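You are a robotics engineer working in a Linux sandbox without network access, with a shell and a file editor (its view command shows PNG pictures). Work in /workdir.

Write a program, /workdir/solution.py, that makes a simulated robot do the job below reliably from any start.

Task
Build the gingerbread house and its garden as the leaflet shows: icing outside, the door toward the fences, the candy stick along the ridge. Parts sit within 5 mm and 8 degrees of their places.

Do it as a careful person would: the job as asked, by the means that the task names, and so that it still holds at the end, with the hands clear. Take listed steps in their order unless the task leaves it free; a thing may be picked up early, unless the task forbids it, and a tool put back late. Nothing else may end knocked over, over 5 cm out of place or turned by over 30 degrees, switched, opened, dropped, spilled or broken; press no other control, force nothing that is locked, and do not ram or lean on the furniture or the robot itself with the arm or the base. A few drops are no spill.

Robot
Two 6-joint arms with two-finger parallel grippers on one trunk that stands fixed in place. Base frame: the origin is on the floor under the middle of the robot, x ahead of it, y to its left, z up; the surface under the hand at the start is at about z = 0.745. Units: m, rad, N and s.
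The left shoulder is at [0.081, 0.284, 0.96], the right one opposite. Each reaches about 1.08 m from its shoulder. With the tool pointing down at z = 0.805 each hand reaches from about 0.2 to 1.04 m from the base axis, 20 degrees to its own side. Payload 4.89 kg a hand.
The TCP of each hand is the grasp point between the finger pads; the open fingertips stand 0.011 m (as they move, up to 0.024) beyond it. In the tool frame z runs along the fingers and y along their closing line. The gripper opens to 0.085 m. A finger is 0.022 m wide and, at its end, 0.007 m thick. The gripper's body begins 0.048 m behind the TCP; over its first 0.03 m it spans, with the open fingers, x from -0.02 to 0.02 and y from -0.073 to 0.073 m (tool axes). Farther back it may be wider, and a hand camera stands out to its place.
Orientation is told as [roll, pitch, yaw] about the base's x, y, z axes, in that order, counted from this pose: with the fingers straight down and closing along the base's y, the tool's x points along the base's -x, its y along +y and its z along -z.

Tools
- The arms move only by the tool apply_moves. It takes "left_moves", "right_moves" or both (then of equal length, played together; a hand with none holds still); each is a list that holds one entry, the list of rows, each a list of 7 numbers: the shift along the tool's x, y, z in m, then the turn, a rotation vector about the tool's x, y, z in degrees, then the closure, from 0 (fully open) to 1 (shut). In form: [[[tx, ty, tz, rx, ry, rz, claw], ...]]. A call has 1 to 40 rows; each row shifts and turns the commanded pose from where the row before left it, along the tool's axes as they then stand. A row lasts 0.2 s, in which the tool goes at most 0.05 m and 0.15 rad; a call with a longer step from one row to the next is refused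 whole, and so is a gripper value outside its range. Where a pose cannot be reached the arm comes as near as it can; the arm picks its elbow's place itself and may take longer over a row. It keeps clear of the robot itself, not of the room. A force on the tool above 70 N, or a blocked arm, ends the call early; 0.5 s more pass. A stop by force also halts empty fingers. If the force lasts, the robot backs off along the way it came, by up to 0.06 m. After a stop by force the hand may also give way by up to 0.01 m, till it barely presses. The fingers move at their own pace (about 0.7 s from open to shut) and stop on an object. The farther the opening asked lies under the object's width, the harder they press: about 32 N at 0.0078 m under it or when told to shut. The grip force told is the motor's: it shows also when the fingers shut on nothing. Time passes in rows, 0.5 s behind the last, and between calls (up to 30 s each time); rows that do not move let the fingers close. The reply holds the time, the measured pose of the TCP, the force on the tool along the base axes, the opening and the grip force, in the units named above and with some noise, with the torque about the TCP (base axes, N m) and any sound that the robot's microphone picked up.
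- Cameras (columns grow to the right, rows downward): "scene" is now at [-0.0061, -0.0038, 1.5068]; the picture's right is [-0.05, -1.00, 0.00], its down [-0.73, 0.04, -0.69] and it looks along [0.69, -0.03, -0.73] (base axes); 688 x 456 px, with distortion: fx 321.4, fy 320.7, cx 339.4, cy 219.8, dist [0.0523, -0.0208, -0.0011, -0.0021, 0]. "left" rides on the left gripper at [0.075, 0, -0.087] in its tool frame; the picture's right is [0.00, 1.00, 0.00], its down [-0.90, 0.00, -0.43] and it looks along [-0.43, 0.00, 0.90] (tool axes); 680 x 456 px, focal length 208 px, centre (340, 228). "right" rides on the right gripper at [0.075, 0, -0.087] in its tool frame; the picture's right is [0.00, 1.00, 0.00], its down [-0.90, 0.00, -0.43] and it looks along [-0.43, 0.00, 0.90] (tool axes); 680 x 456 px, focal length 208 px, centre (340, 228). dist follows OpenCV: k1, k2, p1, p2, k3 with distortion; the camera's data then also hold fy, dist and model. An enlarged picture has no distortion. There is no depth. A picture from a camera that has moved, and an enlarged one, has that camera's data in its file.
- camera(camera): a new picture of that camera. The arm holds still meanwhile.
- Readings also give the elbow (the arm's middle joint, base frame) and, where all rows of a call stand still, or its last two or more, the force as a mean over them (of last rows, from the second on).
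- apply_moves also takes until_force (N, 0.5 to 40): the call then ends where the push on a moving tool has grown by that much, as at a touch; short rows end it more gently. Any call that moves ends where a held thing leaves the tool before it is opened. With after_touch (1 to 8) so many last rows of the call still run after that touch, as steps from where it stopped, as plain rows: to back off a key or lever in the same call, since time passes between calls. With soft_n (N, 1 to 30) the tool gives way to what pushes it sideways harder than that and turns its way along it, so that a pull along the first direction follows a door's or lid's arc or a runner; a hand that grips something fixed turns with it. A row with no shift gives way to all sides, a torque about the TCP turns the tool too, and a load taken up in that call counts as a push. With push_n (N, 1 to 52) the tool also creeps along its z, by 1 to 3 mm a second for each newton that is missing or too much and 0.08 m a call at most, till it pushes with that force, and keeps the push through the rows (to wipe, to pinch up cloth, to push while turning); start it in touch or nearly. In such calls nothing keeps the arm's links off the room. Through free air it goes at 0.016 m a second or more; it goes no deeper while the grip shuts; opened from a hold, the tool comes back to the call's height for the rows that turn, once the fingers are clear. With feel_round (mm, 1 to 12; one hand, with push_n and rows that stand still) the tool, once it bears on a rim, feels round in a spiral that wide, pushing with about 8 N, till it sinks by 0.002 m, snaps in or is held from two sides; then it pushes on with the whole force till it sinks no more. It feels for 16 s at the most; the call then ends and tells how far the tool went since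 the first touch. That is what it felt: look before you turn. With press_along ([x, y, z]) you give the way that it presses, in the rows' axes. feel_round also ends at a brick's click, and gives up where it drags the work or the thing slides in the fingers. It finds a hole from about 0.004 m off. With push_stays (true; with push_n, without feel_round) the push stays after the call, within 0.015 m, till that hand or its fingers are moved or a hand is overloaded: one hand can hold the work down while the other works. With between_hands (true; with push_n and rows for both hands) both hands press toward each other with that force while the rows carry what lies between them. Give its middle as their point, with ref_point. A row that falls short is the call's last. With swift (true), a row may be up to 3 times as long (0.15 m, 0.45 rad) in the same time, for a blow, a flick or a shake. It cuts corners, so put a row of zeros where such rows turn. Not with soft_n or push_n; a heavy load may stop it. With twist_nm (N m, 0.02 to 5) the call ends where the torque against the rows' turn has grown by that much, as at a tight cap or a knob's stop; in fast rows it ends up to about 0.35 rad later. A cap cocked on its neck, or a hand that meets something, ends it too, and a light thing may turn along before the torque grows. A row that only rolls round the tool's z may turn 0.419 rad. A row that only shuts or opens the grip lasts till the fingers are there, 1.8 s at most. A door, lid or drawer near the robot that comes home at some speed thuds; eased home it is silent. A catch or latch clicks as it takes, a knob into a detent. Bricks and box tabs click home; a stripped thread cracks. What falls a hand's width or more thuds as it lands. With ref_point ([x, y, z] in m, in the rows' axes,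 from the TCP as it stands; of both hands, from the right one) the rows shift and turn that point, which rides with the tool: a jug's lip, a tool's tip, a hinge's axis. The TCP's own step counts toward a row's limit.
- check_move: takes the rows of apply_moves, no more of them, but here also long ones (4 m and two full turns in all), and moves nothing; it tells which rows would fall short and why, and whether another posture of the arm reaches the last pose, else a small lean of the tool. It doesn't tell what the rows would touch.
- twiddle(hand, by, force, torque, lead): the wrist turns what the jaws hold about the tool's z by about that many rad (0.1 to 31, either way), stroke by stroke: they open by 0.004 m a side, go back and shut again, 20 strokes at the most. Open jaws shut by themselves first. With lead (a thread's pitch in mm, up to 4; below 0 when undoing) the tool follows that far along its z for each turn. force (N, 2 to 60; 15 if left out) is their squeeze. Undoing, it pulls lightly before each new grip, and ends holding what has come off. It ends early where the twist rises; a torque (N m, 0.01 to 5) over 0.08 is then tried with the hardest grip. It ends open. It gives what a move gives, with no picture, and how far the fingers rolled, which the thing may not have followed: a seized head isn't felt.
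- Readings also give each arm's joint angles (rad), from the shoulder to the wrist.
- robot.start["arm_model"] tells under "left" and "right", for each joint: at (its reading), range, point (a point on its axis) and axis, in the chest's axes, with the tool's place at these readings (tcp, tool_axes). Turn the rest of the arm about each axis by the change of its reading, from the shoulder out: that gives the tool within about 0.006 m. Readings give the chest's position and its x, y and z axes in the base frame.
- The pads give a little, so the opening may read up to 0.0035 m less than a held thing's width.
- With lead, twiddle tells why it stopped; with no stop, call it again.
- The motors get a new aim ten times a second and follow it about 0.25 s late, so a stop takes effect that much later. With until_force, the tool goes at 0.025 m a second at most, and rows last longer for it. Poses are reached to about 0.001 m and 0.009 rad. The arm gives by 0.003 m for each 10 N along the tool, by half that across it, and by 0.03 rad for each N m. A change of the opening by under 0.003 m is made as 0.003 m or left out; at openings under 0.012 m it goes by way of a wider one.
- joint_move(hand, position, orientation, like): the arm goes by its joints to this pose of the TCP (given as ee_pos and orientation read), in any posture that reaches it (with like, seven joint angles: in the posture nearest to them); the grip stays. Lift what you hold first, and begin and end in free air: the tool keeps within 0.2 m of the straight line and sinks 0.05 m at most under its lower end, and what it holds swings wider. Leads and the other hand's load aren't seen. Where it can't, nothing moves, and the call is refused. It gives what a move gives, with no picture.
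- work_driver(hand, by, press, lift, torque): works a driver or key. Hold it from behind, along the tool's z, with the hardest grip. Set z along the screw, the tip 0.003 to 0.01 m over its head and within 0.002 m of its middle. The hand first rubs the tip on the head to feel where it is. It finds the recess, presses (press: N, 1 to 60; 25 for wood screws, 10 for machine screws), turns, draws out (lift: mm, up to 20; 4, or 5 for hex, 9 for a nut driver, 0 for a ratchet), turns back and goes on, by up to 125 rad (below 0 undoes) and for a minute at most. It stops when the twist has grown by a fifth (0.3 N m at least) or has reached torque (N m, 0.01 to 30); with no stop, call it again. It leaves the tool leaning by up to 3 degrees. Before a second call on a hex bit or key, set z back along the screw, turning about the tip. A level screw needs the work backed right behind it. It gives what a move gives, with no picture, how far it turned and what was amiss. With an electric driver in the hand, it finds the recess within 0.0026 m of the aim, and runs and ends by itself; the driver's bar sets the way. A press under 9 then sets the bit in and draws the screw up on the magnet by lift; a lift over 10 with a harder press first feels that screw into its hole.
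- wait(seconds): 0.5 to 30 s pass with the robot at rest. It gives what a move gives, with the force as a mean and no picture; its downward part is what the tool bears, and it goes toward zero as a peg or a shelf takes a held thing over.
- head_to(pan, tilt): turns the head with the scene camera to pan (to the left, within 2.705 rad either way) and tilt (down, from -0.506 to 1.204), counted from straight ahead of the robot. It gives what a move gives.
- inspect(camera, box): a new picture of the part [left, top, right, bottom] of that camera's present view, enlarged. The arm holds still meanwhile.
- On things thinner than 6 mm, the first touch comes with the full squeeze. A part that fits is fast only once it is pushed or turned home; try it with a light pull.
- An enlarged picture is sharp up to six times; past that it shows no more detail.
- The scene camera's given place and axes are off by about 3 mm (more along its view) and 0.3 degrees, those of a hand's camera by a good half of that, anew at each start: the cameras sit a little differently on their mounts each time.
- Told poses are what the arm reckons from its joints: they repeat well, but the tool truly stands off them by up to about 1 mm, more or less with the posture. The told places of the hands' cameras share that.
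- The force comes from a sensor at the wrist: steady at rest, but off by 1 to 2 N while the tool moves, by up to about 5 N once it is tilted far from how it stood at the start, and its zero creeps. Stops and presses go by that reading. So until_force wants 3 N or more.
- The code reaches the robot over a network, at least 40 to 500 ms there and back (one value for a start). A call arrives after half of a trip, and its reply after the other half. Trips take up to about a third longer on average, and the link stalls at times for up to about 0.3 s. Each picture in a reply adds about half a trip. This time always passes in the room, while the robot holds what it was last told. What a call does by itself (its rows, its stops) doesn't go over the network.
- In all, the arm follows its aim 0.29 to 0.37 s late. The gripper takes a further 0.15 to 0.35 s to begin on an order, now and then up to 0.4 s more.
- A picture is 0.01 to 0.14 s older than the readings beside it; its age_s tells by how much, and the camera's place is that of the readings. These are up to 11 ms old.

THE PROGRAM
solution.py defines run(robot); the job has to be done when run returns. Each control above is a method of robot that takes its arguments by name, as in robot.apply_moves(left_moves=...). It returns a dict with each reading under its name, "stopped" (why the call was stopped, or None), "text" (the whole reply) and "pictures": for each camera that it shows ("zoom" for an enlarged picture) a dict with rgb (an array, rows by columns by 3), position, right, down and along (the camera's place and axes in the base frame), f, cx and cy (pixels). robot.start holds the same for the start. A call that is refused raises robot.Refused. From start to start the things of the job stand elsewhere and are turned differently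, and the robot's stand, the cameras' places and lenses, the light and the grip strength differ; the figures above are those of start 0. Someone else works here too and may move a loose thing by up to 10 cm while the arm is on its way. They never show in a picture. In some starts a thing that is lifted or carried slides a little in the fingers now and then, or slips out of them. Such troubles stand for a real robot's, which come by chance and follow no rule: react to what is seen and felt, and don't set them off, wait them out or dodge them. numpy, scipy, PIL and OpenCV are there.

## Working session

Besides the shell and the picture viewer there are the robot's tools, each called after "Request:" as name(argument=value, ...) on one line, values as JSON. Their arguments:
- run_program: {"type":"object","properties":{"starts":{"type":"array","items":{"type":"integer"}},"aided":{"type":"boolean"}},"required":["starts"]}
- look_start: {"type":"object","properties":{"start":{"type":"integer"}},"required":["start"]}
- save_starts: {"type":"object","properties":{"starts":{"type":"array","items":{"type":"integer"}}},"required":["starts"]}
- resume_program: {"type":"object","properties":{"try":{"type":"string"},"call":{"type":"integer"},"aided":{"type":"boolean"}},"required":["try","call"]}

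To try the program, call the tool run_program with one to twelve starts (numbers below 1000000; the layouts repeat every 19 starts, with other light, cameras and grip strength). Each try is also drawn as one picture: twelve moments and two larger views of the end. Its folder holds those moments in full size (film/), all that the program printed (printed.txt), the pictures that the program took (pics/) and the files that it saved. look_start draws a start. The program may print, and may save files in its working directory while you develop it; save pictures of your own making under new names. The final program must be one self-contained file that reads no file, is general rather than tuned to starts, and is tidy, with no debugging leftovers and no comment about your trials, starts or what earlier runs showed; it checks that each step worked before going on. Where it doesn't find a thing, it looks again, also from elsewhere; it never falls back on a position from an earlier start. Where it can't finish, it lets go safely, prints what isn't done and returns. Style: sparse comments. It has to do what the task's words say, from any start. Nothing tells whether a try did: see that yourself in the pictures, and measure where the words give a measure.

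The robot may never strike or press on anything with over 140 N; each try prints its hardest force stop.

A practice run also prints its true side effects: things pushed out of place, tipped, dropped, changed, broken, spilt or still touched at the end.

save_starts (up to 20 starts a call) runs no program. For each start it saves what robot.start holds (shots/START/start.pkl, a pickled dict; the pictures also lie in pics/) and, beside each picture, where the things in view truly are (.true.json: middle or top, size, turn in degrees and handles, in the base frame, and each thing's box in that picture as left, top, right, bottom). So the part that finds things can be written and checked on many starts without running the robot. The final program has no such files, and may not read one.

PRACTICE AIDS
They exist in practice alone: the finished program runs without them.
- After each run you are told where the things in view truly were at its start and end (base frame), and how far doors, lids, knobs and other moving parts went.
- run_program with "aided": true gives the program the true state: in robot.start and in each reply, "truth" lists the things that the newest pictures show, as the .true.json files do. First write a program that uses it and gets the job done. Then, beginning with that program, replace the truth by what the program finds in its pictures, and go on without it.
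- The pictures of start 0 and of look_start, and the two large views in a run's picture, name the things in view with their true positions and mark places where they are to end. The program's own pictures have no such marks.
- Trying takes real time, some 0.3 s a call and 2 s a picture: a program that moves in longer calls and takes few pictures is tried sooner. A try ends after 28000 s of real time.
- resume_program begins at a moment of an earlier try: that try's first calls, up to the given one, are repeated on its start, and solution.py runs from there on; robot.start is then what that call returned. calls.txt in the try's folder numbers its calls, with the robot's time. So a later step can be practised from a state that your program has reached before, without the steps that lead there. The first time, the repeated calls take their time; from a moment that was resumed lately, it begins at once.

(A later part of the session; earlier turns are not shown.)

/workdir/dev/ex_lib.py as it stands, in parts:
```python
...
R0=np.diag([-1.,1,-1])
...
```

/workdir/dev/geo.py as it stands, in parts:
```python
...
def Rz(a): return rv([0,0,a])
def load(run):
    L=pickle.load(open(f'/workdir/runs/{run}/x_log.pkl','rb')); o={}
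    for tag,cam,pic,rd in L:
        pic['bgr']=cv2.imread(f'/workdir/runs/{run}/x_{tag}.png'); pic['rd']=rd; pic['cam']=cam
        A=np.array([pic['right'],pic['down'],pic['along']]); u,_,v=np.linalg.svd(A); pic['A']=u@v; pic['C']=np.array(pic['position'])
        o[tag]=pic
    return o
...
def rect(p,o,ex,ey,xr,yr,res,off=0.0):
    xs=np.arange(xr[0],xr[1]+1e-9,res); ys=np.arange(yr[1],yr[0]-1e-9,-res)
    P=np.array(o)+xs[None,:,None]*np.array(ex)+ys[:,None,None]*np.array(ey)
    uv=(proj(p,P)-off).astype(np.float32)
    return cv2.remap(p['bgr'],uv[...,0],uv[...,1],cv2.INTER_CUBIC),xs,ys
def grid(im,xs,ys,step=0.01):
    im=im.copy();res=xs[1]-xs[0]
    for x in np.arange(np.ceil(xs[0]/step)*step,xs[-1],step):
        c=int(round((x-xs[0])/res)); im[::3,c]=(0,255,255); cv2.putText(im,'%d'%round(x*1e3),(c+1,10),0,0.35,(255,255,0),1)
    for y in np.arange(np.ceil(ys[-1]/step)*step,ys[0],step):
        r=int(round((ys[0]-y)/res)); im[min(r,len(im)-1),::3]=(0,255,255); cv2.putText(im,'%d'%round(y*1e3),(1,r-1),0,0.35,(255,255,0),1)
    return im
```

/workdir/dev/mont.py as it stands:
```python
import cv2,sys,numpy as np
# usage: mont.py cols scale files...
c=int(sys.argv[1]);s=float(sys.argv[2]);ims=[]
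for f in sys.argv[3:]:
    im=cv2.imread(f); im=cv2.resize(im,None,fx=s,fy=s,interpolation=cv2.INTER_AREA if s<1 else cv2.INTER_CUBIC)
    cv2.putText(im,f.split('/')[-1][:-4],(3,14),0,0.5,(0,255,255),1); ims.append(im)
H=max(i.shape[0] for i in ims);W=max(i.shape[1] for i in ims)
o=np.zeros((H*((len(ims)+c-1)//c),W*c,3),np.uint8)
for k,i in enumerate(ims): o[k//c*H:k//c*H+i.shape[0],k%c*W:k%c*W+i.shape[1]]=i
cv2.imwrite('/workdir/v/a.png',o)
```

Request:
run_program(starts=[0])

```text
start 0: the program ran to its end; ended at 57 s after 38 calls; force stops 0; side effects: none; picture: runs/005_start0/film.png
truly, at the start (base frame, m): slotted house base middle [0.751, -0.052, 0.753], turned -98.0 degrees; door gable middle [0.745, 0.311, 0.802], turned -94.0 degrees; window gable middle [0.81, 0.306, 0.802], turned -94.0 degrees; gingerbread side middle [0.68, 0.316, 0.778], turned -94.0 degrees; gingerbread side middle [0.615, 0.321, 0.778], turned -94.0 degrees; gingerbread tree middle [0.799, 0.171, 0.79], turned -94.0 degrees; gingerbread tree middle [0.734, 0.176, 0.79], turned -94.0 degrees; red lollipop middle [0.702, 0.221, 0.762], turned 159.0 degrees; red lollipop middle [0.58, 0.143, 0.762], turned -174.0 degrees; gingerbread man middle [0.669, 0.181, 0.784], turned -94.0 degrees; gingerbread fence middle [0.574, -0.288, 0.769], turned -90.0 degrees; gingerbread fence middle [0.573, -0.393, 0.769], turned -90.0 degrees; gingerbread roof middle [0.709, -0.271, 0.761], turned -90.0 degrees; gingerbread roof middle [0.708, -0.376, 0.761], turned -90.0 degrees; candy stick middle [0.707, -0.452, 0.765], turned -90.0 degrees; roof board middle [0.663, -0.349, 0.755], turned -90.0 degrees
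truly, at the end (base frame, m): slotted house base middle [0.751, -0.052, 0.753], turned -98.0 degrees; door gable middle [0.745, 0.311, 0.802], turned -94.0 degrees; window gable middle [0.81, 0.306, 0.802], turned -94.0 degrees; gingerbread side middle [0.68, 0.316, 0.778], turned -94.0 degrees; gingerbread side middle [0.615, 0.321, 0.778], turned -94.0 degrees; gingerbread tree middle [0.799, 0.171, 0.79], turned -94.0 degrees; gingerbread tree middle [0.734, 0.176, 0.79], turned -94.0 degrees; red lollipop middle [0.702, 0.221, 0.762], turned 159.0 degrees; red lollipop middle [0.58, 0.143, 0.762], turned -174.0 degrees; gingerbread man middle [0.669, 0.181, 0.784], turned -94.0 degrees; gingerbread fence middle [0.574, -0.288, 0.769], turned -90.0 degrees; gingerbread fence middle [0.573, -0.393, 0.769], turned -90.0 degrees; gingerbread roof middle [0.709, -0.271, 0.761], turned -90.0 degrees; gingerbread roof middle [0.708, -0.376, 0.761], turned -90.0 degrees; candy stick middle [0.707, -0.452, 0.765], turned -90.0 degrees; roof board middle [0.663, -0.349, 0.755], turned -90.0 degrees
 err [ 0.   0.5 -0.1] [-4.6  1.9 -0.1]
jumps
cmd [0. 0. 0. 0. 0. 0.] got [-1.4  0.1  0.4 -0.6 -1.8 -1.4] err [ 0.   0.  -0.6] [-2.2  0.8 -0.1]
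cmd [0.3 0.3 0.3 0.3 0.3 0.3] got [-1.4  0.1  2.4  1.4 -1.8 -1.4] err [ 0.   0.2 -0.5] [-2.5  0.5 -0.1]
cmd [0.6 0.6 0.6 0.6 0.6 0.6] got [ 0.6 -0.9  5.4  4.4  3.2 -1.4] err [-0.3  0.5 -0.8] [ 2.3 -1.9 -0.1]
cmd [0.9 0.9 0.9 0.9 0.9 0.9] got [ 0.6  0.1  3.4  4.4  0.2 -1.4] err [ 0.4 -0.2 -0.6] [-1.  -2.2 -2.1]
cmd [1.2 1.2 1.2 1.2 1.2 1.2] got [ 0.6  0.1  2.4  1.4  0.2 -1.4] err [0.1 0.3 0. ] [-1.2 -0.6 -0.1]
cmd [1.5 1.5 1.5 1.5 1.5 1.5] got [ 3.6  4.1  0.4 -2.6  3.2  2.6] err [-0.1 -0.6 -0.5] [ 1.5  4.1 -0.1]
cmd [1.8 1.8 1.8 1.8 1.8 1.8] got [3.6 2.1 0.4 1.4 5.2 2.6] err [ 0.1  0.  -0. ] [ 4.3 -0.2 -0.1]
cmd [2.1 2.1 2.1 2.1 2.1 2.1] got [2.6 2.1 3.4 3.4 3.2 2.6] err [-0.1 -0.2  0.1] [ 2.  -0.6 -0.1]
cmd [2.4 2.4 2.4 2.4 2.4 2.4] got [ 3.6  6.1  0.4 -2.6  3.2  2.6] err [ 0.2 -0.2 -0.7] [ 1.8  5.1 -0.1]
cmd [2.7 2.7 2.7 2.7 2.7 2.7] got [ 3.6  6.1 -1.6 -0.6  5.2  2.6] err [0.7 0.3 0. ] [ 2.5  2.7 -2.1]
cmd [3. 3. 3. 3. 3. 3.] got [3.6 4.1 3.4 3.4 3.2 2.6] err [ 0.1 -0.3 -0.4] [ 0.3  0.4 -2.1]
cmd [3.3 3.3 3.3 3.3 3.3 3.3] got [ 3.6  4.1  0.4 -0.6  5.2  2.6] err [ 0.  -0.1  0.2] [ 2.   2.1 -2.1]
jumps2
cmd [0. 0. 0. 0. 0. 0.] got [ 0.6  0.1  0.4 -0.6  0.2 -1.4] err [ 0.1 -0.3 -0.7] [-0.2  0.8 -2.1]
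cmd [0.3 0.3 0.3 0.3 0.3 0.3] got [ 2.6  2.1 -1.6 -2.6  2.2  0.6] err [ 0.2 -0.3 -0.5] [ 1.6  2.5 -2.1]
cmd [0.6 0.6 0.6 0.6 0.6 0.6] got [-1.4 -0.9  3.4  3.4 -3.8 -3.4] err [-0.3  0.3 -0.4] [-3.7 -0.9 -2.1]
cmd [0.9 0.9 0.9 0.9 0.9 0.9] got [ 0.6  2.1  0.4 -0.6  0.2 -1.4] err [ 0.2 -0.2 -0.4] [-1.   1.8 -2.1]
cmd [1.2 1.2 1.2 1.2 1.2 1.2] got [ 2.6  2.1 -1.6 -2.6  5.2  2.6] err [-0.1 -0.   0.1] [ 3.8  2.4 -0.1]
cmd [1.5 1.5 1.5 1.5 1.5 1.5] got [0.6 0.1 3.4 3.4 0.2 0.6] err [ 0.1 -0.3 -0.3] [-1.5 -0.9 -2.1]
small jumps
cmd [0. 0. 0. 0. 0. 0.] got [ 0.6  2.1 -1.6 -2.6  0.2 -1.4] err [ 0.3 -0.3 -0.1] [-0.2  0.8 -0.1]
cmd [0.3 0.3 0.3 0.3 0.3 0.3] got [ 0.6  0.1  0.4 -0.6  0.2 -1.4] err [ 0.2  0.1 -0.2] [-0.5  0.5 -0.1]
cmd [0.6 0.6 0.6 0.6 0.6 0.6] got [2.6 0.1 2.4 1.4 0.2 0.6] err [-0.1 -0.8 -0.8] [-0.7  0.1 -0.1]
cmd [0.9 0.9 0.9 0.9 0.9 0.9] got [ 0.6  0.1  0.4  1.4  0.2 -1.4] err [-0.1 -0.  -0.3] [-1.  -0.2 -0.1]
cmd [1.2 1.2 1.2 1.2 1.2 1.2] got [ 0.6  0.1  3.4  3.4  0.2 -1.4] err [ 0.   0.1 -0.7] [-1.2 -0.6 -0.1]
cmd [1.5 1.5 1.5 1.5 1.5 1.5] got [ 0.6  0.1  2.4  1.4  0.2 -1.4] err [ 0.   0.1 -0. ] [-1.5 -0.9 -2.1]
```

```bash
cd /workdir; head -n 30 runs/005_start0/printed.txt | sed 's/cmd \[ *\([^ ]*\)[^]]*\]/cmd \1/; s/  */ /g'; cd runs/004_start0;  python3 ../../dev/mont.py 3 0.75 x_g[0345].png x_h3.png x_arm.png
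```

```text
creep
cmd 0. got [ 0.6 0.1 0.4 -0.6 0.2 0.6] err [0.1 0.1 0. ] [-0.2 0.8 -0.1]
cmd 0.4 got [ 0.6 0.1 0.4 -0.6 0.2 0.6] err [0.1 0.2 0.4] [-0.5 -1.7 -0.1]
cmd 0.8 got [0.6 0.1 2.4 3.4 0.2 0.6] err [ 0.1 0.2 -0.2] [-0.9 -0.1 -0.1]
cmd 1.2 got [0.6 0.1 2.4 3.4 0.2 0.6] err [0.1 0.5 0.2] [-1.2 -2.6 -0.1]
cmd 1.6 got [0.6 0.1 3.4 4.4 0.2 0.6] err [-0.1 0.4 -0.4] [-1.5 -1. -0.1]
cmd 2. got [0.6 0.1 3.4 4.4 0.2 0.6] err [-0.1 0.5 -0. ] [-1.9 -1.5 -0.1]
cmd 2.4 got [0.6 0.1 3.4 4.4 0.2 0.6] err [-0.1 0.6 0.3] [-2.2 -3.9 -0.1]
cmd 2.8 got [2.6 0.1 7.4 6.4 0.2 2.6] err [-0.1 -0.4 -0.5] [-2.6 -2.4 -0.1]
cmd 3.2 got [2.6 0.1 7.4 6.4 0.2 2.6] err [-0.1 -0.2 -0. ] [-2.9 -4.8 -0.1]
cmd 3.6 got [ 2.6 0.1 9.4 10.4 0.2 2.6] err [ 0. -0.1 -0.7] [-3.2 -3.3 -0.1]
cmd 4. got [ 2.6 0.1 9.4 10.4 0.2 2.6] err [ 0. -0. -0.2] [-3.6 -3.7 -0.1]
cmd 4.4 got [ 2.6 6.1 0.4 -2.6 2.2 2.6] err [0.2 0.1 0.2] [-3.9 2.8 -0.1]
cmd 4.8 got [2.6 7.1 3.4 1.4 2.2 2.6] err [ 0. 0.3 -0.6] [-4.2 4.4 -0.1]
cmd 5.2 got [2.6 7.1 3.4 1.4 2.2 2.6] err [ 0. 0.5 -0.1] [-4.6 1.9 -0.1]
jumps
cmd 0. got [-1.4 0.1 0.4 -0.6 -1.8 -1.4] err [ 0. 0. -0.6] [-2.2 0.8 -0.1]
cmd 0.3 got [-1.4 0.1 2.4 1.4 -1.8 -1.4] err [ 0. 0.2 -0.5] [-2.5 0.5 -0.1]
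cmd 0.6 got [ 0.6 -0.9 5.4 4.4 3.2 -1.4] err [-0.3 0.5 -0.8] [ 2.3 -1.9 -0.1]
cmd 0.9 got [ 0.6 0.1 3.4 4.4 0.2 -1.4] err [ 0.4 -0.2 -0.6] [-1. -2.2 -2.1]
cmd 1.2 got [ 0.6 0.1 2.4 1.4 0.2 -1.4] err [0.1 0.3 0. ] [-1.2 -0.6 -0.1]
cmd 1.5 got [ 3.6 4.1 0.4 -2.6 3.2 2.6] err [-0.1 -0.6 -0.5] [ 1.5 4.1 -0.1]
cmd 1.8 got [3.6 2.1 0.4 1.4 5.2 2.6] err [ 0.1 0. -0. ] [ 4.3 -0.2 -0.1]
cmd 2.1 got [2.6 2.1 3.4 3.4 3.2 2.6] err [-0.1 -0.2 0.1] [ 2. -0.6 -0.1]
cmd 2.4 got [ 3.6 6.1 0.4 -2.6 3.2 2.6] err [ 0.2 -0.2 -0.7] [ 1.8 5.1 -0.1]
cmd 2.7 got [ 3.6 6.1 -1.6 -0.6 5.2 2.6] err [0.7 0.3 0. ] [ 2.5 2.7 -2.1]
cmd 3. got [3.6 4.1 3.4 3.4 3.2 2.6] err [ 0.1 -0.3 -0.4] [ 0.3 0.4 -2.1]
cmd 3.3 got [ 3.6 4.1 0.4 -0.6 5.2 2.6] err [ 0. -0.1 0.2] [ 2. 2.1 -2.1]
jumps2
cmd 0. got [ 0.6 0.1 0.4 -0.6 0.2 -1.4] err [ 0.1 -0.3 -0.7] [-0.2 0.8 -2.1]
```

View /workdir/v/a.png

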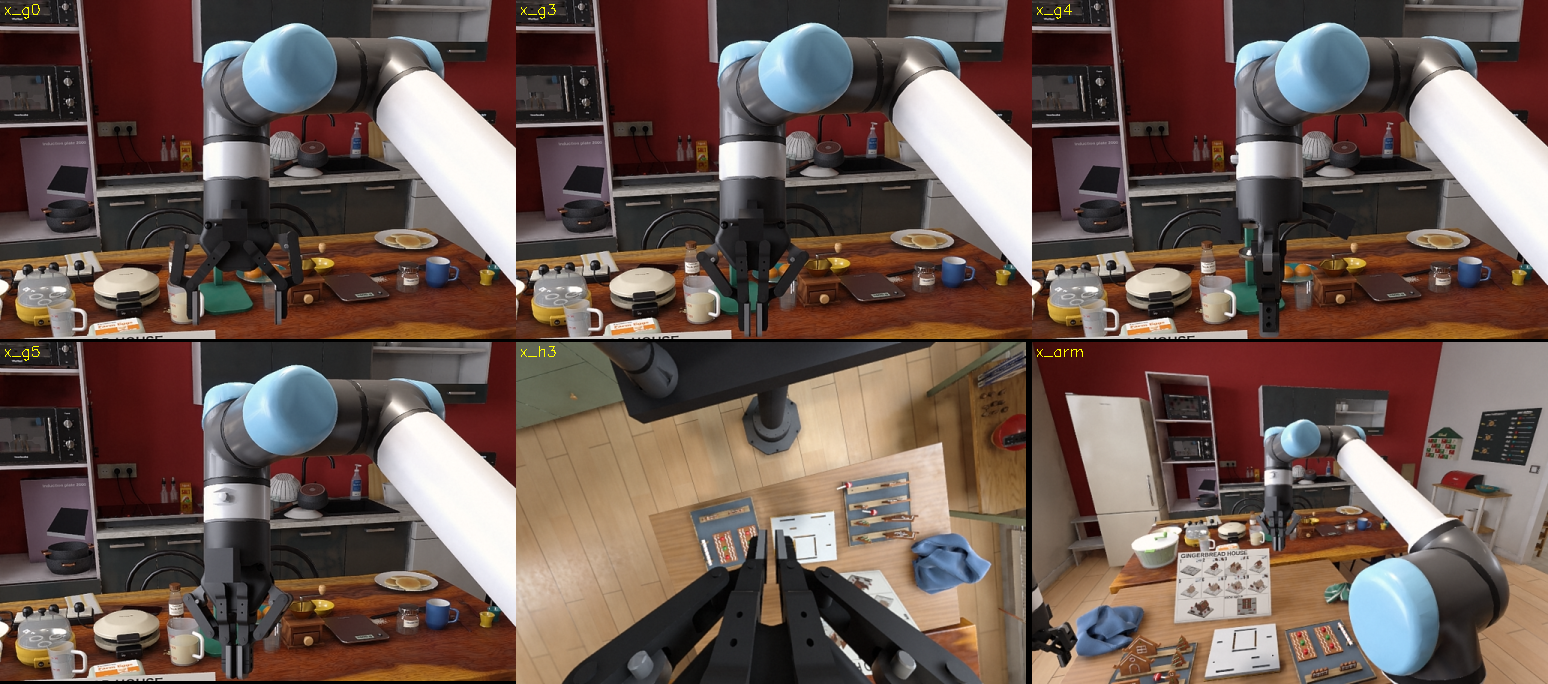

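```bash
cd /workdir; cat > /tmp/a.py <<'E'
import sys; sys.path.insert(0,'/workdir/dev')
from geo import *
P=load('004_start0'); R0=np.diag([-1.,1,-1]); ims=[]
for t,ax in [('g0',1),('g1',1),('g3',1),('g4',0)]:
    rd=P[t]['rd']; p=np.array(rd['right_ee_pos']); R=Rot.from_euler('xyz',rd['right_orientation']).as_matrix()@R0
    im,xs,ys=rect(P[t],p,R[:,ax],-R[:,2],(-0.08,0.08) if ax else (-0.06,0.11),(-0.035,0.16),0.0004)
    im=(255*(im/255.)**0.55).astype(np.uint8)
    ims.append(grid(im,xs,ys,0.02))
cv2.imwrite('v/a.png',np.hstack(ims))
E
python3 /tmp/a.py
```

```text
(no output)
```

View /workdir/v/a.png

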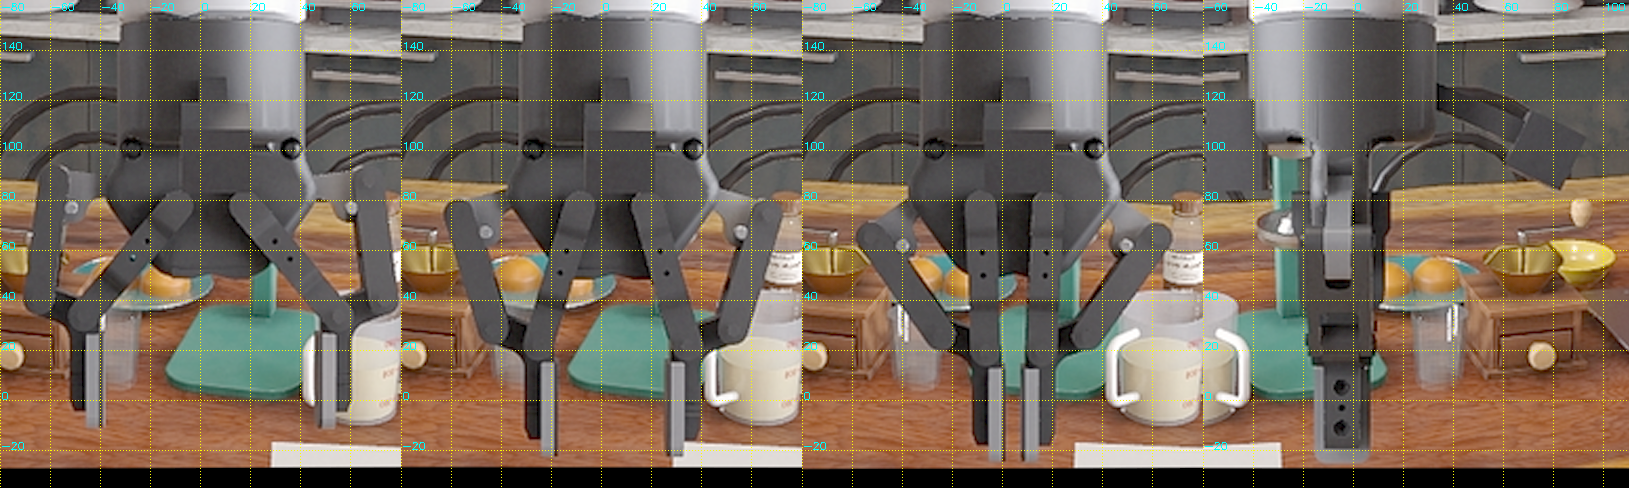

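```bash
cd /workdir; cat > /tmp/a.py <<'E'
import sys; sys.path.insert(0,'/workdir/dev')
from geo import *
P=load('003_start0'); ims=[]
Rb=Rz(-94.4*D)
for t,c,w,h in [('rackF0',(0.745,0.311),0.072,0.11),('rackF1',(0.734,0.176),0.035,0.11),('rackF2',(0.669,0.181),0.035,0.11)]:
    o=np.array([c[0],c[1],0.751])-Rb[:,1]*0.0035
    im,xs,ys=rect(P[t],o,Rb[:,0],[0,0,1],(-w,w),(0,h),0.0002,0.5)
    ims.append(grid(im,xs,ys,0.01))
cv2.imwrite('v/a.png',np.hstack(ims))
E
python3 /tmp/a.py
```

```text
(no output)
```

View /workdir/v/a.png

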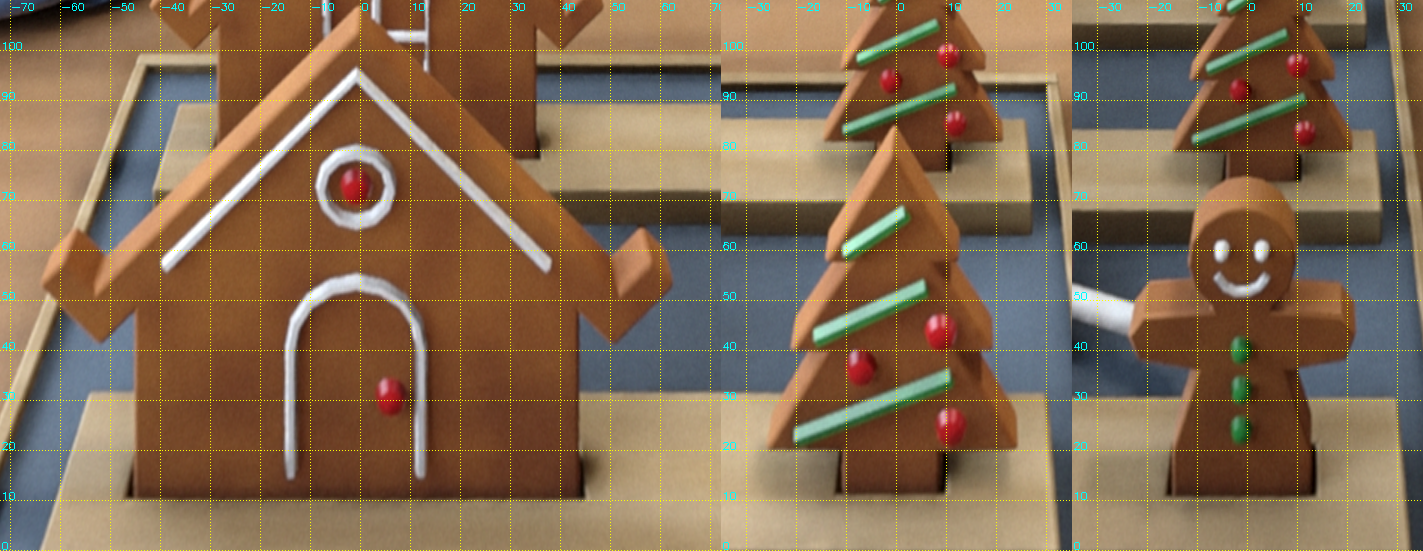

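```bash
mkdir -p /workdir/dev/src; cd /workdir/dev; cat > src/a_math.py <<'E'
"""Builds the gingerbread house and its garden in the order of the leaflet."""
import cv2
import numpy as np
from scipy.spatial import cKDTree
from scipy.spatial.transform import Rotation

MM = 1e-3
DEG = np.pi / 180
X, Y, Z = np.eye(3)
DOWN = np.diag([-1.0, 1.0, -1.0, 1.0])


# ---------------------------------------------------------------- poses

def frame(R=np.eye(3), p=(0, 0, 0)):
    T = np.eye(4)
    T[:3, :3], T[:3, 3] = R, p
    return T


def shift(x, y=None, z=None):
    return frame(p=x if y is None else (x, y, z))


def turn(axis, angle=1.0):
    return frame(Rotation.from_rotvec(np.asarray(axis, float) * angle).as_matrix())


def inv(T):
    return frame(T[:3, :3].T, -T[:3, :3].T @ T[:3, 3])


def carry(T, points):
    return points @ T[:3, :3].T + T[:3, 3]


def to_pose(twist):
    return shift(twist[:3]) @ turn(twist[3:])


def to_twist(T):
    return np.r_[T[:3, 3], Rotation.from_matrix(T[:3, :3]).as_rotvec()]


def gap(A, B):
    """Distance and angle between two poses."""
    d = to_twist(inv(A) @ B)
    return np.linalg.norm(d[:3]), np.linalg.norm(d[3:])


def unit(v):
    return v / (np.linalg.norm(v, axis=-1, keepdims=True) + 1e-12)


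def wrap(angle):
    return (angle + np.pi) % (2 * np.pi) - np.pi


def yaw_of(T):
    return np.arctan2(T[1, 0], T[0, 0])


def swing(a, b):
    """Rotation vector of the shortest turn from direction a to direction b."""
    axis = np.cross(a, b)
    return unit(axis) * np.arctan2(np.linalg.norm(axis), a @ b)


def line(A, B, step, angle_step=0.14):
    """Poses along the straight way from A (left out) to B."""
    d = to_twist(inv(A) @ B)
    n = int(np.ceil(max(np.linalg.norm(d[:3]) / step, np.linalg.norm(d[3:]) / angle_step, 1e-6)))
    return [A @ to_pose(d * k / n) for k in range(1, n + 1)]
E
cat > /tmp/ex3.py <<'E'
import pickle
class Arm:
    def __init__(s,robot,name):
        s.r=robot;s.n=name;s.last=robot.start;s.cmd=s.pose;s.claw=0.
    @property
    def pose(s):
        return frame(Rotation.from_euler('xyz',s.last[s.n+'_orientation']).as_matrix(),s.last[s.n+'_ee_pos'])@DOWN
    def path(s,poses,**kw):
        for i in range(0,len(poses),40):
            rows=[]
            for T in poses[i:i+40]:
                d=to_twist(inv(s.cmd)@T); s.cmd=T
                rows.append([*map(float,d[:3]),*map(float,d[3:]/DEG),s.claw])
            s.last=s.r.apply_moves(**{s.n+'_moves':[rows]},**kw)
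        e=s.pose[:3,3]-s.cmd[:3,3]
        print(s.n,np.round(s.pose[:3,3],4),'err',np.round(e/MM,1),s.last['stopped'],s.last[s.n+'_ft_force'],s.last[s.n+'_torque'],s.last[s.n+'_grip_width'],s.last[s.n+'_grip_force'],s.last['t'],[ (k,v) for k,v in s.last.items() if not k.startswith(('left_','right_','chest','head')) and k not in('t','text','stopped','pictures','truth')])
        if s.last['stopped']: s.cmd=s.pose
    def go(s,T,step=0.04,**kw): s.path(line(s.cmd,T,step),**kw)
    def grip(s,w):
        s.claw=float(np.clip(1-w/0.085,0,1)); s.path([s.cmd])
LOG=[]
def shot(robot,arm,tag,cam,box=None):
    r=robot.camera(camera=cam) if box is None else robot.inspect(camera=cam,box=[int(b) for b in box])
    pic=dict(r['pictures']['zoom' if box is not None else cam])
    cv2.imwrite(f'x_{tag}.png',pic.pop('rgb')[:,:,::-1])
    LOG.append((tag,cam,pic,{k:v for k,v in arm.last.items() if k not in('pictures','text')}))
    pickle.dump(LOG,open('x_log.pkl','wb'))
    return pic
def run(robot):
    L,R=Arm(robot,'left'),Arm(robot,'right')
    robot.head_to(pan=0,tilt=0.45)
    cam=shot(robot,L,'s','scene'); C=np.array(cam['position']); al=np.array(cam['along'])
    R.go(shift(0.5,-0.5,1.05)@DOWN)
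    def job(A,tag,xy,yaw,tip,w0,drop,showyaw=None,flat=False):
        T=shift(xy[0],xy[1],tip+0.024)@turn(Z,yaw*DEG)@DOWN
        H=T.copy();H[2,3]=0.98
        A.claw=1-w0/0.085
        A.go(H);A.go(T,0.02);shot(robot,A,tag+'_pre',A.n,[227,170,453,322]);A.grip(0);A.path([A.cmd]*2)
        shot(robot,A,tag+'_grip',A.n,[227,170,453,322])
        A.go(shift(0,0,0.02)@T,0.005);A.go(H)
        shot(robot,A,tag+'_own',A.n,[227,170,453,322])
        P=C+al*0.55
        S=shift(P)@turn(Y,0.45)@turn(Z,(yaw if showyaw is None else showyaw)*DEG)@DOWN@shift(0,0,-drop)
        M=shift(0.55,0.0,1.1)@turn(Z,yaw*DEG)@DOWN
        A.go(M);A.go(S)
        shot(robot,A,tag,'scene',[339-57,220-38,339+57,220+38])
        A.go(M);A.go(H);A.go(shift(0,0,0.015)@T);A.go(shift(0,0,-0.003)@T,0.003,until_force=4)
        A.grip(w0);A.go(H)
    job(L,'gable',(0.745,0.311),-94.4+180,0.854-0.028,0.025,0.04,90)
    job(L,'side',(0.615,0.321),-94.4+180,0.806-0.015,0.025,0.03,90)
    job(L,'tree',(0.734,0.176),-94.4,0.829-0.024,0.025,0.03,-90)
    job(L,'man',(0.669,0.181),-94.4,0.818-0.015,0.025,0.03,-90)
    job(L,'lolli',(0.7065,0.2385),159+90-180,0.755,0.028,0.02,0)
    L.go(shift(0.5,0.5,1.05)@DOWN)
    job(R,'fence',(0.574,-0.288),-90,0.788-0.012,0.025,0.03,-90)
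    job(R,'roof',(0.709,-0.271),0,0.7595,0.03,0.02,0)
    job(R,'candy',(0.707,-0.452),0,0.761,0.025,0.02,90)
E
cat src/a_math.py /tmp/ex3.py > ../solution.py; cp /tmp/ex3.py ex3.py
```

```text
(no output)
```

Request:
run_program(starts=[0])

```text
start 0: the program ran to its end; ended at 300 s after 148 calls; force stops 1, the hardest at 73 N; side effects: gb wall0 broken; gb roof0 broken; picture: runs/006_start0/film.png
truly, at the start (base frame, m): slotted house base middle [0.751, -0.052, 0.753], turned -98.0 degrees; door gable middle [0.745, 0.311, 0.802], turned -94.0 degrees; window gable middle [0.81, 0.306, 0.802], turned -94.0 degrees; gingerbread side middle [0.68, 0.316, 0.778], turned -94.0 degrees; gingerbread side middle [0.615, 0.321, 0.778], turned -94.0 degrees; gingerbread tree middle [0.799, 0.171, 0.79], turned -94.0 degrees; gingerbread tree middle [0.734, 0.176, 0.79], turned -94.0 degrees; red lollipop middle [0.702, 0.221, 0.762], turned 159.0 degrees; red lollipop middle [0.58, 0.143, 0.762], turned -174.0 degrees; gingerbread man middle [0.669, 0.181, 0.784], turned -94.0 degrees; gingerbread fence middle [0.574, -0.288, 0.769], turned -90.0 degrees; gingerbread fence middle [0.573, -0.393, 0.769], turned -90.0 degrees; gingerbread roof middle [0.709, -0.271, 0.761], turned -90.0 degrees; gingerbread roof middle [0.708, -0.376, 0.761], turned -90.0 degrees; candy stick middle [0.707, -0.452, 0.765], turned -90.0 degrees; roof board middle [0.663, -0.349, 0.755], turned -90.0 degrees
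truly, at the end (base frame, m): slotted house base middle [0.751, -0.052, 0.753], turned -98.0 degrees; door gable middle [0.766, 0.31, 0.764], turned -101.0 degrees; window gable middle [0.83, 0.297, 0.802], turned -97.0 degrees; gingerbread side middle [0.696, 0.314, 0.771], turned -97.0 degrees; gingerbread side middle [0.631, 0.32, 0.778], turned -97.0 degrees; gingerbread tree middle [0.808, 0.164, 0.79], turned -97.0 degrees; gingerbread tree middle [0.749, 0.171, 0.79], turned -97.0 degrees; red lollipop middle [0.703, 0.219, 0.762], turned 162.0 degrees; red lollipop middle [0.586, 0.143, 0.762], turned -179.0 degrees; gingerbread man middle [0.679, 0.179, 0.784], turned -97.0 degrees; gingerbread fence middle [0.633, -0.288, 0.769], turned -90.0 degrees; gingerbread fence middle [0.573, -0.393, 0.769], turned -90.0 degrees; gingerbread roof middle [0.759, -0.275, 0.764], turned -90.0 degrees; gingerbread roof middle [0.709, -0.376, 0.761], turned -90.0 degrees; candy stick middle [0.634, -0.514, 0.751], turned -102.0 degrees; roof board middle [0.664, -0.349, 0.755], turned -90.0 degrees
-2.793]), ('stops so far', '1, the hardest at 73 N')]
right [ 0.7055 -0.4519  0.8048] err [-1.5  0.1 -0.2] None [0.7, -0.6, -0.3] [0.09, 0.11, 0.02] 0.0116 32.0 273.5 [("right joints allow a turn about the tool's z of", [3.316, -2.793]), ('stops so far', '1, the hardest at 73 N')]
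right [ 0.7048 -0.4516  0.9799] err [-2.2  0.4 -0.1] None [0.4, -0.6, -0.3] [0.06, 0.07, 0.02] 0.0116 32.1 275.7 [("right joints allow a turn about the tool's z of", [3.316, -2.793]), ('stops so far', '1, the hardest at 73 N')]
right [0.5482 0.0022 1.0978] err [-1.8  2.2 -2.2] None [0.5, -0.7, 0.2] [0.11, 0.05, 0.01] 0.0116 31.8 280.2 [("right joints allow a turn about the tool's z of", [2.443, -3.491]), ('stops so far', '1, the hardest at 73 N')]
right [0.5125 0.003  1.2835] err [  2.9   2.2 -33.1] None [0.5, -1.8, -1.1] [0.23, 0.09, -0.07] 0.0116 32.0 283.5 [('right hand out of reach, approached as far as the arm can', 'row 11 (row 11: joint 3 at its end (1 is at the shoulder); short by 0.013 m and 0.087 rad)'), ("right joints allow a turn about the tool's z of", [3.84, -2.094]), ('stops so far', '1, the hardest at 73 N')]
right [ 0.5622 -0.0193  1.069 ] err [ 12.2 -19.3 -31. ] None [0.0, -0.1, 0.6] [0.03, 0.01, 0.03] 0.0116 31.3 287.8 [("right joints allow a turn about the tool's z of", [2.269, -3.665]), ('stops so far', '1, the hardest at 73 N')]
right [ 0.6221 -0.5012  0.9788] err [-84.9 -49.2  -1.2] None [-0.4, -0.1, 0.2] [-0.01, -0.03, 0.02] 0.0116 31.5 291.5 [("right joints allow a turn about the tool's z of", [3.142, -2.793]), ('stops so far', '1, the hardest at 73 N')]
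right [ 0.63   -0.5106  0.8001] err [-77.  -58.6   0.1] None [0.5, -0.4, 0.2] [0.06, 0.07, 0.01] 0.0116 31.4 293.6 [("right joints allow a turn about the tool's z of", [3.142, -2.793]), ('stops so far', '1, the hardest at 73 N')]
right [ 0.6314 -0.5114  0.7816] err [-75.6 -59.4  -0.4] None [0.2, -0.1, 0.2] [0.01, 0.05, 0.03] 0.0116 31.9 296.2 [("right joints allow a turn about the tool's z of", [3.142, -2.793]), ('stops so far', '1, the hardest at 73 N')]
right [ 0.6313 -0.5114  0.7816] err [-75.7 -59.4  -0.4] None [0.4, -0.3, 0.7] [0.04, 0.08, 0.02] 0.0256 0.1 297.9 [("right joints allow a turn about the tool's z of", [3.142, -2.793]), ('stops so far', '1, the hardest at 73 N')]
right [ 0.6215 -0.5012  0.9791] err [-85.5 -49.2  -0.9] None [0.2, -0.5, 0.2] [0.05, 0.04, 0.02] 0.0256 0.0 300.1 [("right joints allow a turn about the tool's z of", [3.142, -2.793]), ('stops so far', '1, the hardest at 73 N')]
```

```bash
cd /workdir; sed -E 's/\("(left|right) joints allow[^)]*\),? ?//; s/\(.stops so far[^)]*\)//; s/ +/ /g' runs/006_start0/printed.txt | cut -c1-230 | awk 'NR<=30 || (NR>=69 && NR<=100)'; grep -n -i -E "sound|crack|thud|snap" runs/006_start0/printed.txt | cut -c1-60,150-500
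```

```text
right [ 0.5 -0.5002 1.0498] err [ 0. -0.2 -0.2] None [0.6, -0.1, 0.1] [-0.01, 0.12, 0.01] 0.0852 0.0 5.1 []
left [0.7448 0.3108 0.9803] err [-0.2 -0.2 0.3] None [-0.5, -0.1, 0.0] [-0.01, -0.06, 0.0] 0.0256 0.1 8.4 []
left [0.7455 0.3109 0.8501] err [ 0.5 -0.1 0.1] None [-0.5, -0.3, 0.2] [0.05, -0.09, 0.01] 0.0256 0.1 11.0 []
left [0.7455 0.311 0.8502] err [0.5 0. 0.2] None [-0.1, -0.4, 0.2] [0.07, -0.03, 0.0] 0.006 30.2 13.4 []
left [0.7455 0.311 0.8502] err [0.5 0. 0.2] None [-0.4, -0.5, 0.3] [0.08, -0.05, 0.0] 0.006 29.7 14.9 []
left [0.7455 0.311 0.8701] err [0.5 0. 0.1] None [-0.2, 0.0, -1.1] [0.02, -0.03, -0.02] 0.006 30.0 17.8 []
left [0.745 0.3109 0.9802] err [ 0. -0.1 0.2] None [0.6, -0.2, -0.4] [0.03, 0.09, -0.01] 0.006 30.8 19.5 []
left [ 5.489e-01 -1.000e-04 1.100e+00] err [-1.1 -0.1 0. ] None [0.7, -0.4, -1.0] [0.06, 0.11, 0.0] 0.006 30.3 23.3 []
left [5.2450e-01 1.1000e-03 1.2774e+00] err [ 6.2 0.3 -57.2] None [1.5, 0.0, -0.4] [0.02, 0.18, 0.01] 0.006 30.2 25.6 [('left hand out of reach, approached as far as the arm can', 'row 5 (row 5: joint 3 at its end (1 is at the sho
left [ 0.5813 -0.0021 1.0478] err [ 31.3 -2.1 -52.2] None [-0.5, 0.2, -0.2] [-0.01, -0.05, 0.01] 0.006 29.8 29.0 []
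left [0.7946 0.305 0.9493] err [ 49.6 -6. -30.7] None [-0.2, -0.7, -1.2] [0.1, -0.05, 0.0] 0.006 30.5 32.2 []
left [0.8065 0.304 0.8548] err [ 61.5 -7. -10.2] None [-10.7, 1.4, 40.1] [0.06, 0.62, 0.03] 0.006 30.4 33.9 []
left [0.8062 0.3041 0.8521] err [61.2 -6.9 5.1] stopped in row 3 (left hand): the force on the tool changed by as much as was asked; the commanded pose now lies on the row's line, as far along as the tool got [-2.7, 0.9, 1.9] [0.0
left [0.806 0.3041 0.852 ] err [-0.2 0. -0.1] None [-0.5, 0.8, -0.1] [-0.1, 0.05, -0.02] 0.0248 0.2 37.1 []
left [0.7442 0.3118 0.9806] err [-0.8 0.8 0.6] None [0.4, 0.0, -1.2] [0.02, 0.07, -0.01] 0.0248 0.0 39.0 []
left [0.6139 0.3209 0.9803] err [-1.1 -0.1 0.3] None [0.7, 0.2, -0.2] [0.0, 0.1, 0.0] 0.0248 0.0 41.0 []
left [0.616 0.3205 0.822 ] err [ 1. -0.5 7. ] None [0.9, 1.1, 11.3] [0.06, -0.07, 0.0] 0.0276 1.6 43.9 []
left [0.6154 0.3205 0.8179] err [ 0.4 -0.5 2.9] None [1.1, -0.2, 6.2] [0.02, -0.02, -0.02] 0.022 21.5 50.7 []
left [0.6153 0.3205 0.8179] err [ 0.3 -0.5 2.9] None [1.0, -0.3, 6.5] [0.02, -0.03, -0.01] 0.022 21.9 52.3 []
left [0.6136 0.3205 0.8353] err [-1.4 -0.5 0.3] None [0.5, -0.9, -1.1] [0.13, 0.08, -0.02] 0.0 26.3 55.1 []
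left [0.6144 0.3203 0.9813] err [-0.6 -0.7 1.3] None [-0.3, -0.3, -1.0] [0.06, -0.03, -0.03] 0.0 25.9 57.0 []
left [ 5.5070e-01 -3.0000e-04 1.1017e+00] err [ 0.7 -0.3 1.7] None [0.0, 0.1, -0.4] [0.0, 0.03, -0.02] 0.0 25.8 60.7 []
left [0.5215 0.0016 1.2785] err [ 7.6 0.8 -47.1] None [1.0, -0.6, 0.1] [0.11, 0.13, -0.03] 0.0 25.9 62.9 [('left hand out of reach, approached as far as the arm can', 'row 5 (row 5: joint 3 at its end (1 is at the shoulder); short
left [ 0.5786 -0.0011 1.0577] err [ 28.6 -1.1 -42.3] None [-0.2, -0.1, 0.5] [0.01, -0.03, 0.0] 0.0 25.7 66.3 []
left [0.6585 0.3179 0.942 ] err [ 43.5 -3.1 -38. ] None [0.0, -0.2, -0.2] [0.03, 0.0, 0.0] 0.0 25.6 69.2 []
left [0.6731 0.3163 0.7922] err [ 58.1 -4.7 -37.8] None [-0.1, 0.3, 0.2] [-0.03, 0.0, 0.01] 0.0 26.2 71.2 []
left [0.6743 0.3162 0.7848] err [ 59.3 -4.8 -27.2] stopped in row 6 (left hand): the force on the tool changed by as much as was asked; the commanded pose now lies on the row's line, as far along as the tool got [-1.2, -0.1, 1.3] 
left [0.6734 0.3161 0.7845] err [-0.9 -0.1 -0.3] None [-1.7, 0.2, 0.2] [-0.01, 0.1, -0.02] 0.024 0.1 75.1 []
left [0.6148 0.321 0.9798] err [-0.2 -0. -0.2] None [-0.2, 0.3, -0.7] [-0.02, -0.02, 0.0] 0.0248 0.1 77.6 []
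left [0.7334 0.1757 0.9789] err [-0.6 -0.3 -1.1] None [-0.7, 0.5, -0.4] [-0.06, -0.09, 0.0] 0.0248 0.0 83.3 []
left [0.7072 0.2684 0.8079] err [ 0.7 29.9 31.9] stopped in row 3 (left hand): the force on the tool changed by as much as was asked; the commanded pose now lies on the row's line, as far along as the tool got [-3.5, 0.4, 10.2] [0
left [0.7076 0.2681 0.8113] err [ 0.4 -0.3 3.4] None [0.6, -1.0, 4.0] [0.03, 0.04, 0.01] 0.028 0.0 186.0 []
left [0.7054 0.2394 0.9771] err [-1.1 0.9 -2.9] None [-0.2, 0.1, -0.2] [-0.01, -0.02, -0.01] 0.028 0.0 188.2 []
left [0.4994 0.5021 1.0454] err [-0.6 2.1 -4.6] None [-0.3, -0.3, -0.5] [0.06, -0.06, 0.01] 0.028 0.1 191.2 []
right [ 0.5743 -0.2873 0.9802] err [0.3 0.7 0.2] None [-0.2, -0.8, -0.1] [0.1, -0.04, 0.02] 0.0252 0.1 194.7 []
right [ 0.5742 -0.2876 0.8004] err [0.2 0.4 0.4] None [0.3, -0.9, 0.6] [0.12, 0.03, 0.04] 0.0252 0.1 197.7 []
right [ 0.5742 -0.2876 0.8005] err [0.2 0.4 0.5] None [0.1, -0.7, 0.2] [0.09, 0.01, 0.04] 0.006 30.1 200.1 []
right [ 0.5742 -0.2876 0.8005] err [0.2 0.4 0.5] None [-0.1, -0.7, 0.3] [0.1, -0.01, 0.04] 0.006 30.5 201.7 []
right [ 0.574 -0.2877 0.8207] err [0. 0.3 0.7] None [0.1, -0.4, 0.1] [0.07, 0.02, -0.01] 0.006 30.3 204.5 []
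right [ 0.5743 -0.2877 0.9804] err [0.3 0.3 0.4] None [0.3, -0.4, -0.3] [0.06, 0.05, 0.02] 0.006 29.6 206.4 []
right [5.4960e-01 4.0000e-04 1.1004e+00] err [-0.4 0.4 0.4] None [0.3, -0.9, 0.2] [0.13, 0.05, 0.02] 0.006 30.5 209.8 []
right [ 5.2150e-01 -2.0000e-04 1.2775e+00] err [ 7.6 -1. -48.1] None [0.5, -2.0, -0.8] [0.28, 0.11, -0.1] 0.006 29.9 212.3 [('right hand out of reach, approached as far as the arm can', 'row 5 (row 5: joint 3 at its end (1 is at t
right [ 5.783e-01 -4.000e-04 1.057e+00] err [ 28.3 -0.4 -43. ] None [0.0, -0.1, 0.8] [0.0, 0.01, 0.03] 0.006 30.7 215.5 []
right [ 0.6135 -0.2881 0.9386] err [ 39.5 -0.1 -41.4] None [0.6, 0.1, 0.2] [-0.02, 0.09, 0.01] 0.006 30.2 218.3 []
right [ 0.6288 -0.2875 0.7915] err [ 54.8 0.5 -23.5] None [-12.0, -1.2, 41.2] [0.02, 0.35, 0.02] 0.006 30.9 220.4 []
right [ 0.6292 -0.2872 0.7875] err [55.2 0.8 -9.5] stopped in row 3 (right hand): the force on the tool changed by as much as was asked; the commanded pose now lies on the row's line, as far along as the tool got [0.0, 0.0, 0.0] [
right [ 0.6282 -0.2874 0.7882] err [-1. -0.2 0.7] None [0.5, -0.6, 0.0] [0.1, 0.06, 0.03] 0.0248 0.1 223.7 []
right [ 0.5737 -0.2884 0.9808] err [-0.3 -0.4 0.8] None [-0.1, -0.4, -0.6] [0.04, -0.01, 0.0] 0.0248 0.0 226.1 []
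right [ 0.7087 -0.2715 0.9803] err [-0.3 -0.5 0.3] None [-0.3, -1.0, 0.0] [0.12, -0.03, 0.02] 0.03 0.1 229.6 []
right [ 0.7087 -0.2714 0.7841] err [-0.3 -0.4 0.6] None [0.2, -0.3, 0.7] [0.04, 0.01, 0.02] 0.03 0.1 232.7 []
right [ 0.7086 -0.2714 0.784 ] err [-0.4 -0.4 0.5] None [0.1, -0.7, 0.4] [0.07, 0.01, 0.02] 0.0128 31.1 235.5 []
right [ 0.7086 -0.2714 0.784 ] err [-0.4 -0.4 0.5] None [0.6, -0.6, 0.7] [0.07, 0.06, 0.02] 0.0116 32.3 237.1 []
right [ 0.7081 -0.2715 0.8038] err [-0.9 -0.5 0.3] None [-0.4, -0.1, -0.8] [0.01, -0.04, 0.02] 0.0112 31.7 239.9 []
right [ 0.7082 -0.2716 0.9798] err [-0.8 -0.6 -0.2] None [0.2, -0.8, -0.6] [0.1, 0.06, 0.01] 0.0112 31.9 242.0 []
right [ 5.4990e-01 -2.0000e-04 1.1005e+00] err [-0.1 -0.2 0.5] None [0.0, -0.5, -0.5] [0.07, -0.01, 0.01] 0.0112 31.9 245.6 []
right [ 5.1710e-01 -5.0000e-04 1.2774e+00] err [ 7.5 -1.3 -39.2] None [0.3, -1.5, -1.1] [0.2, 0.08, -0.06] 0.0112 32.0 247.9 [('right hand out of reach, approached as far as the arm can', 'row 5 (row 5: joint 3 at its end (1 is at
right [ 5.7420e-01 -9.0000e-04 1.0653e+00] err [ 24.2 -0.9 -34.7] None [0.1, -0.1, 0.2] [0.03, 0.0, 0.03] 0.0112 31.6 251.0 []
right [ 0.7422 -0.2718 0.9575] err [ 33.2 -0.8 -22.5] None [-0.2, -0.1, -0.3] [0.0, -0.03, 0.03] 0.0112 32.2 253.9 []
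right [ 0.7573 -0.2717 0.7849] err [ 48.3 -0.7 -13.6] None [-5.2, -1.5, 17.7] [0.0, 0.25, 0.02] 0.0116 31.9 256.0 []
right [ 0.7575 -0.2717 0.7849] err [48.5 -0.7 4.4] stopped in row 3 (right hand): the force on the tool changed by as much as was asked; the commanded pose now lies on the row's line, as far along as the tool got [-0.2, -0.4, 2.6]
right [ 0.7562 -0.2718 0.7844] err [-1.3 -0.1 -0.5] None [-0.3, 0.1, 1.3] [0.0, 0.04, 0.01] 0.03 0.1 259.2 []
right [ 0.7074 -0.27 0.9793] err [-1.6 1. -0.7] None [0.3, -0.4, -0.3] [0.07, 0.07, -0.01] 0.03 0.1 261.6 []
```

```bash
cd /workdir/runs/006_start0;  python3 ../../dev/mont.py 4 0.55 x_gable.png x_side.png x_tree.png x_man.png x_lolli.png x_fence.png x_roof.png x_candy.png x_gable_own.png x_side_own.png x_fence_own.png x_roof_own.png
```

```text
(no output)
```

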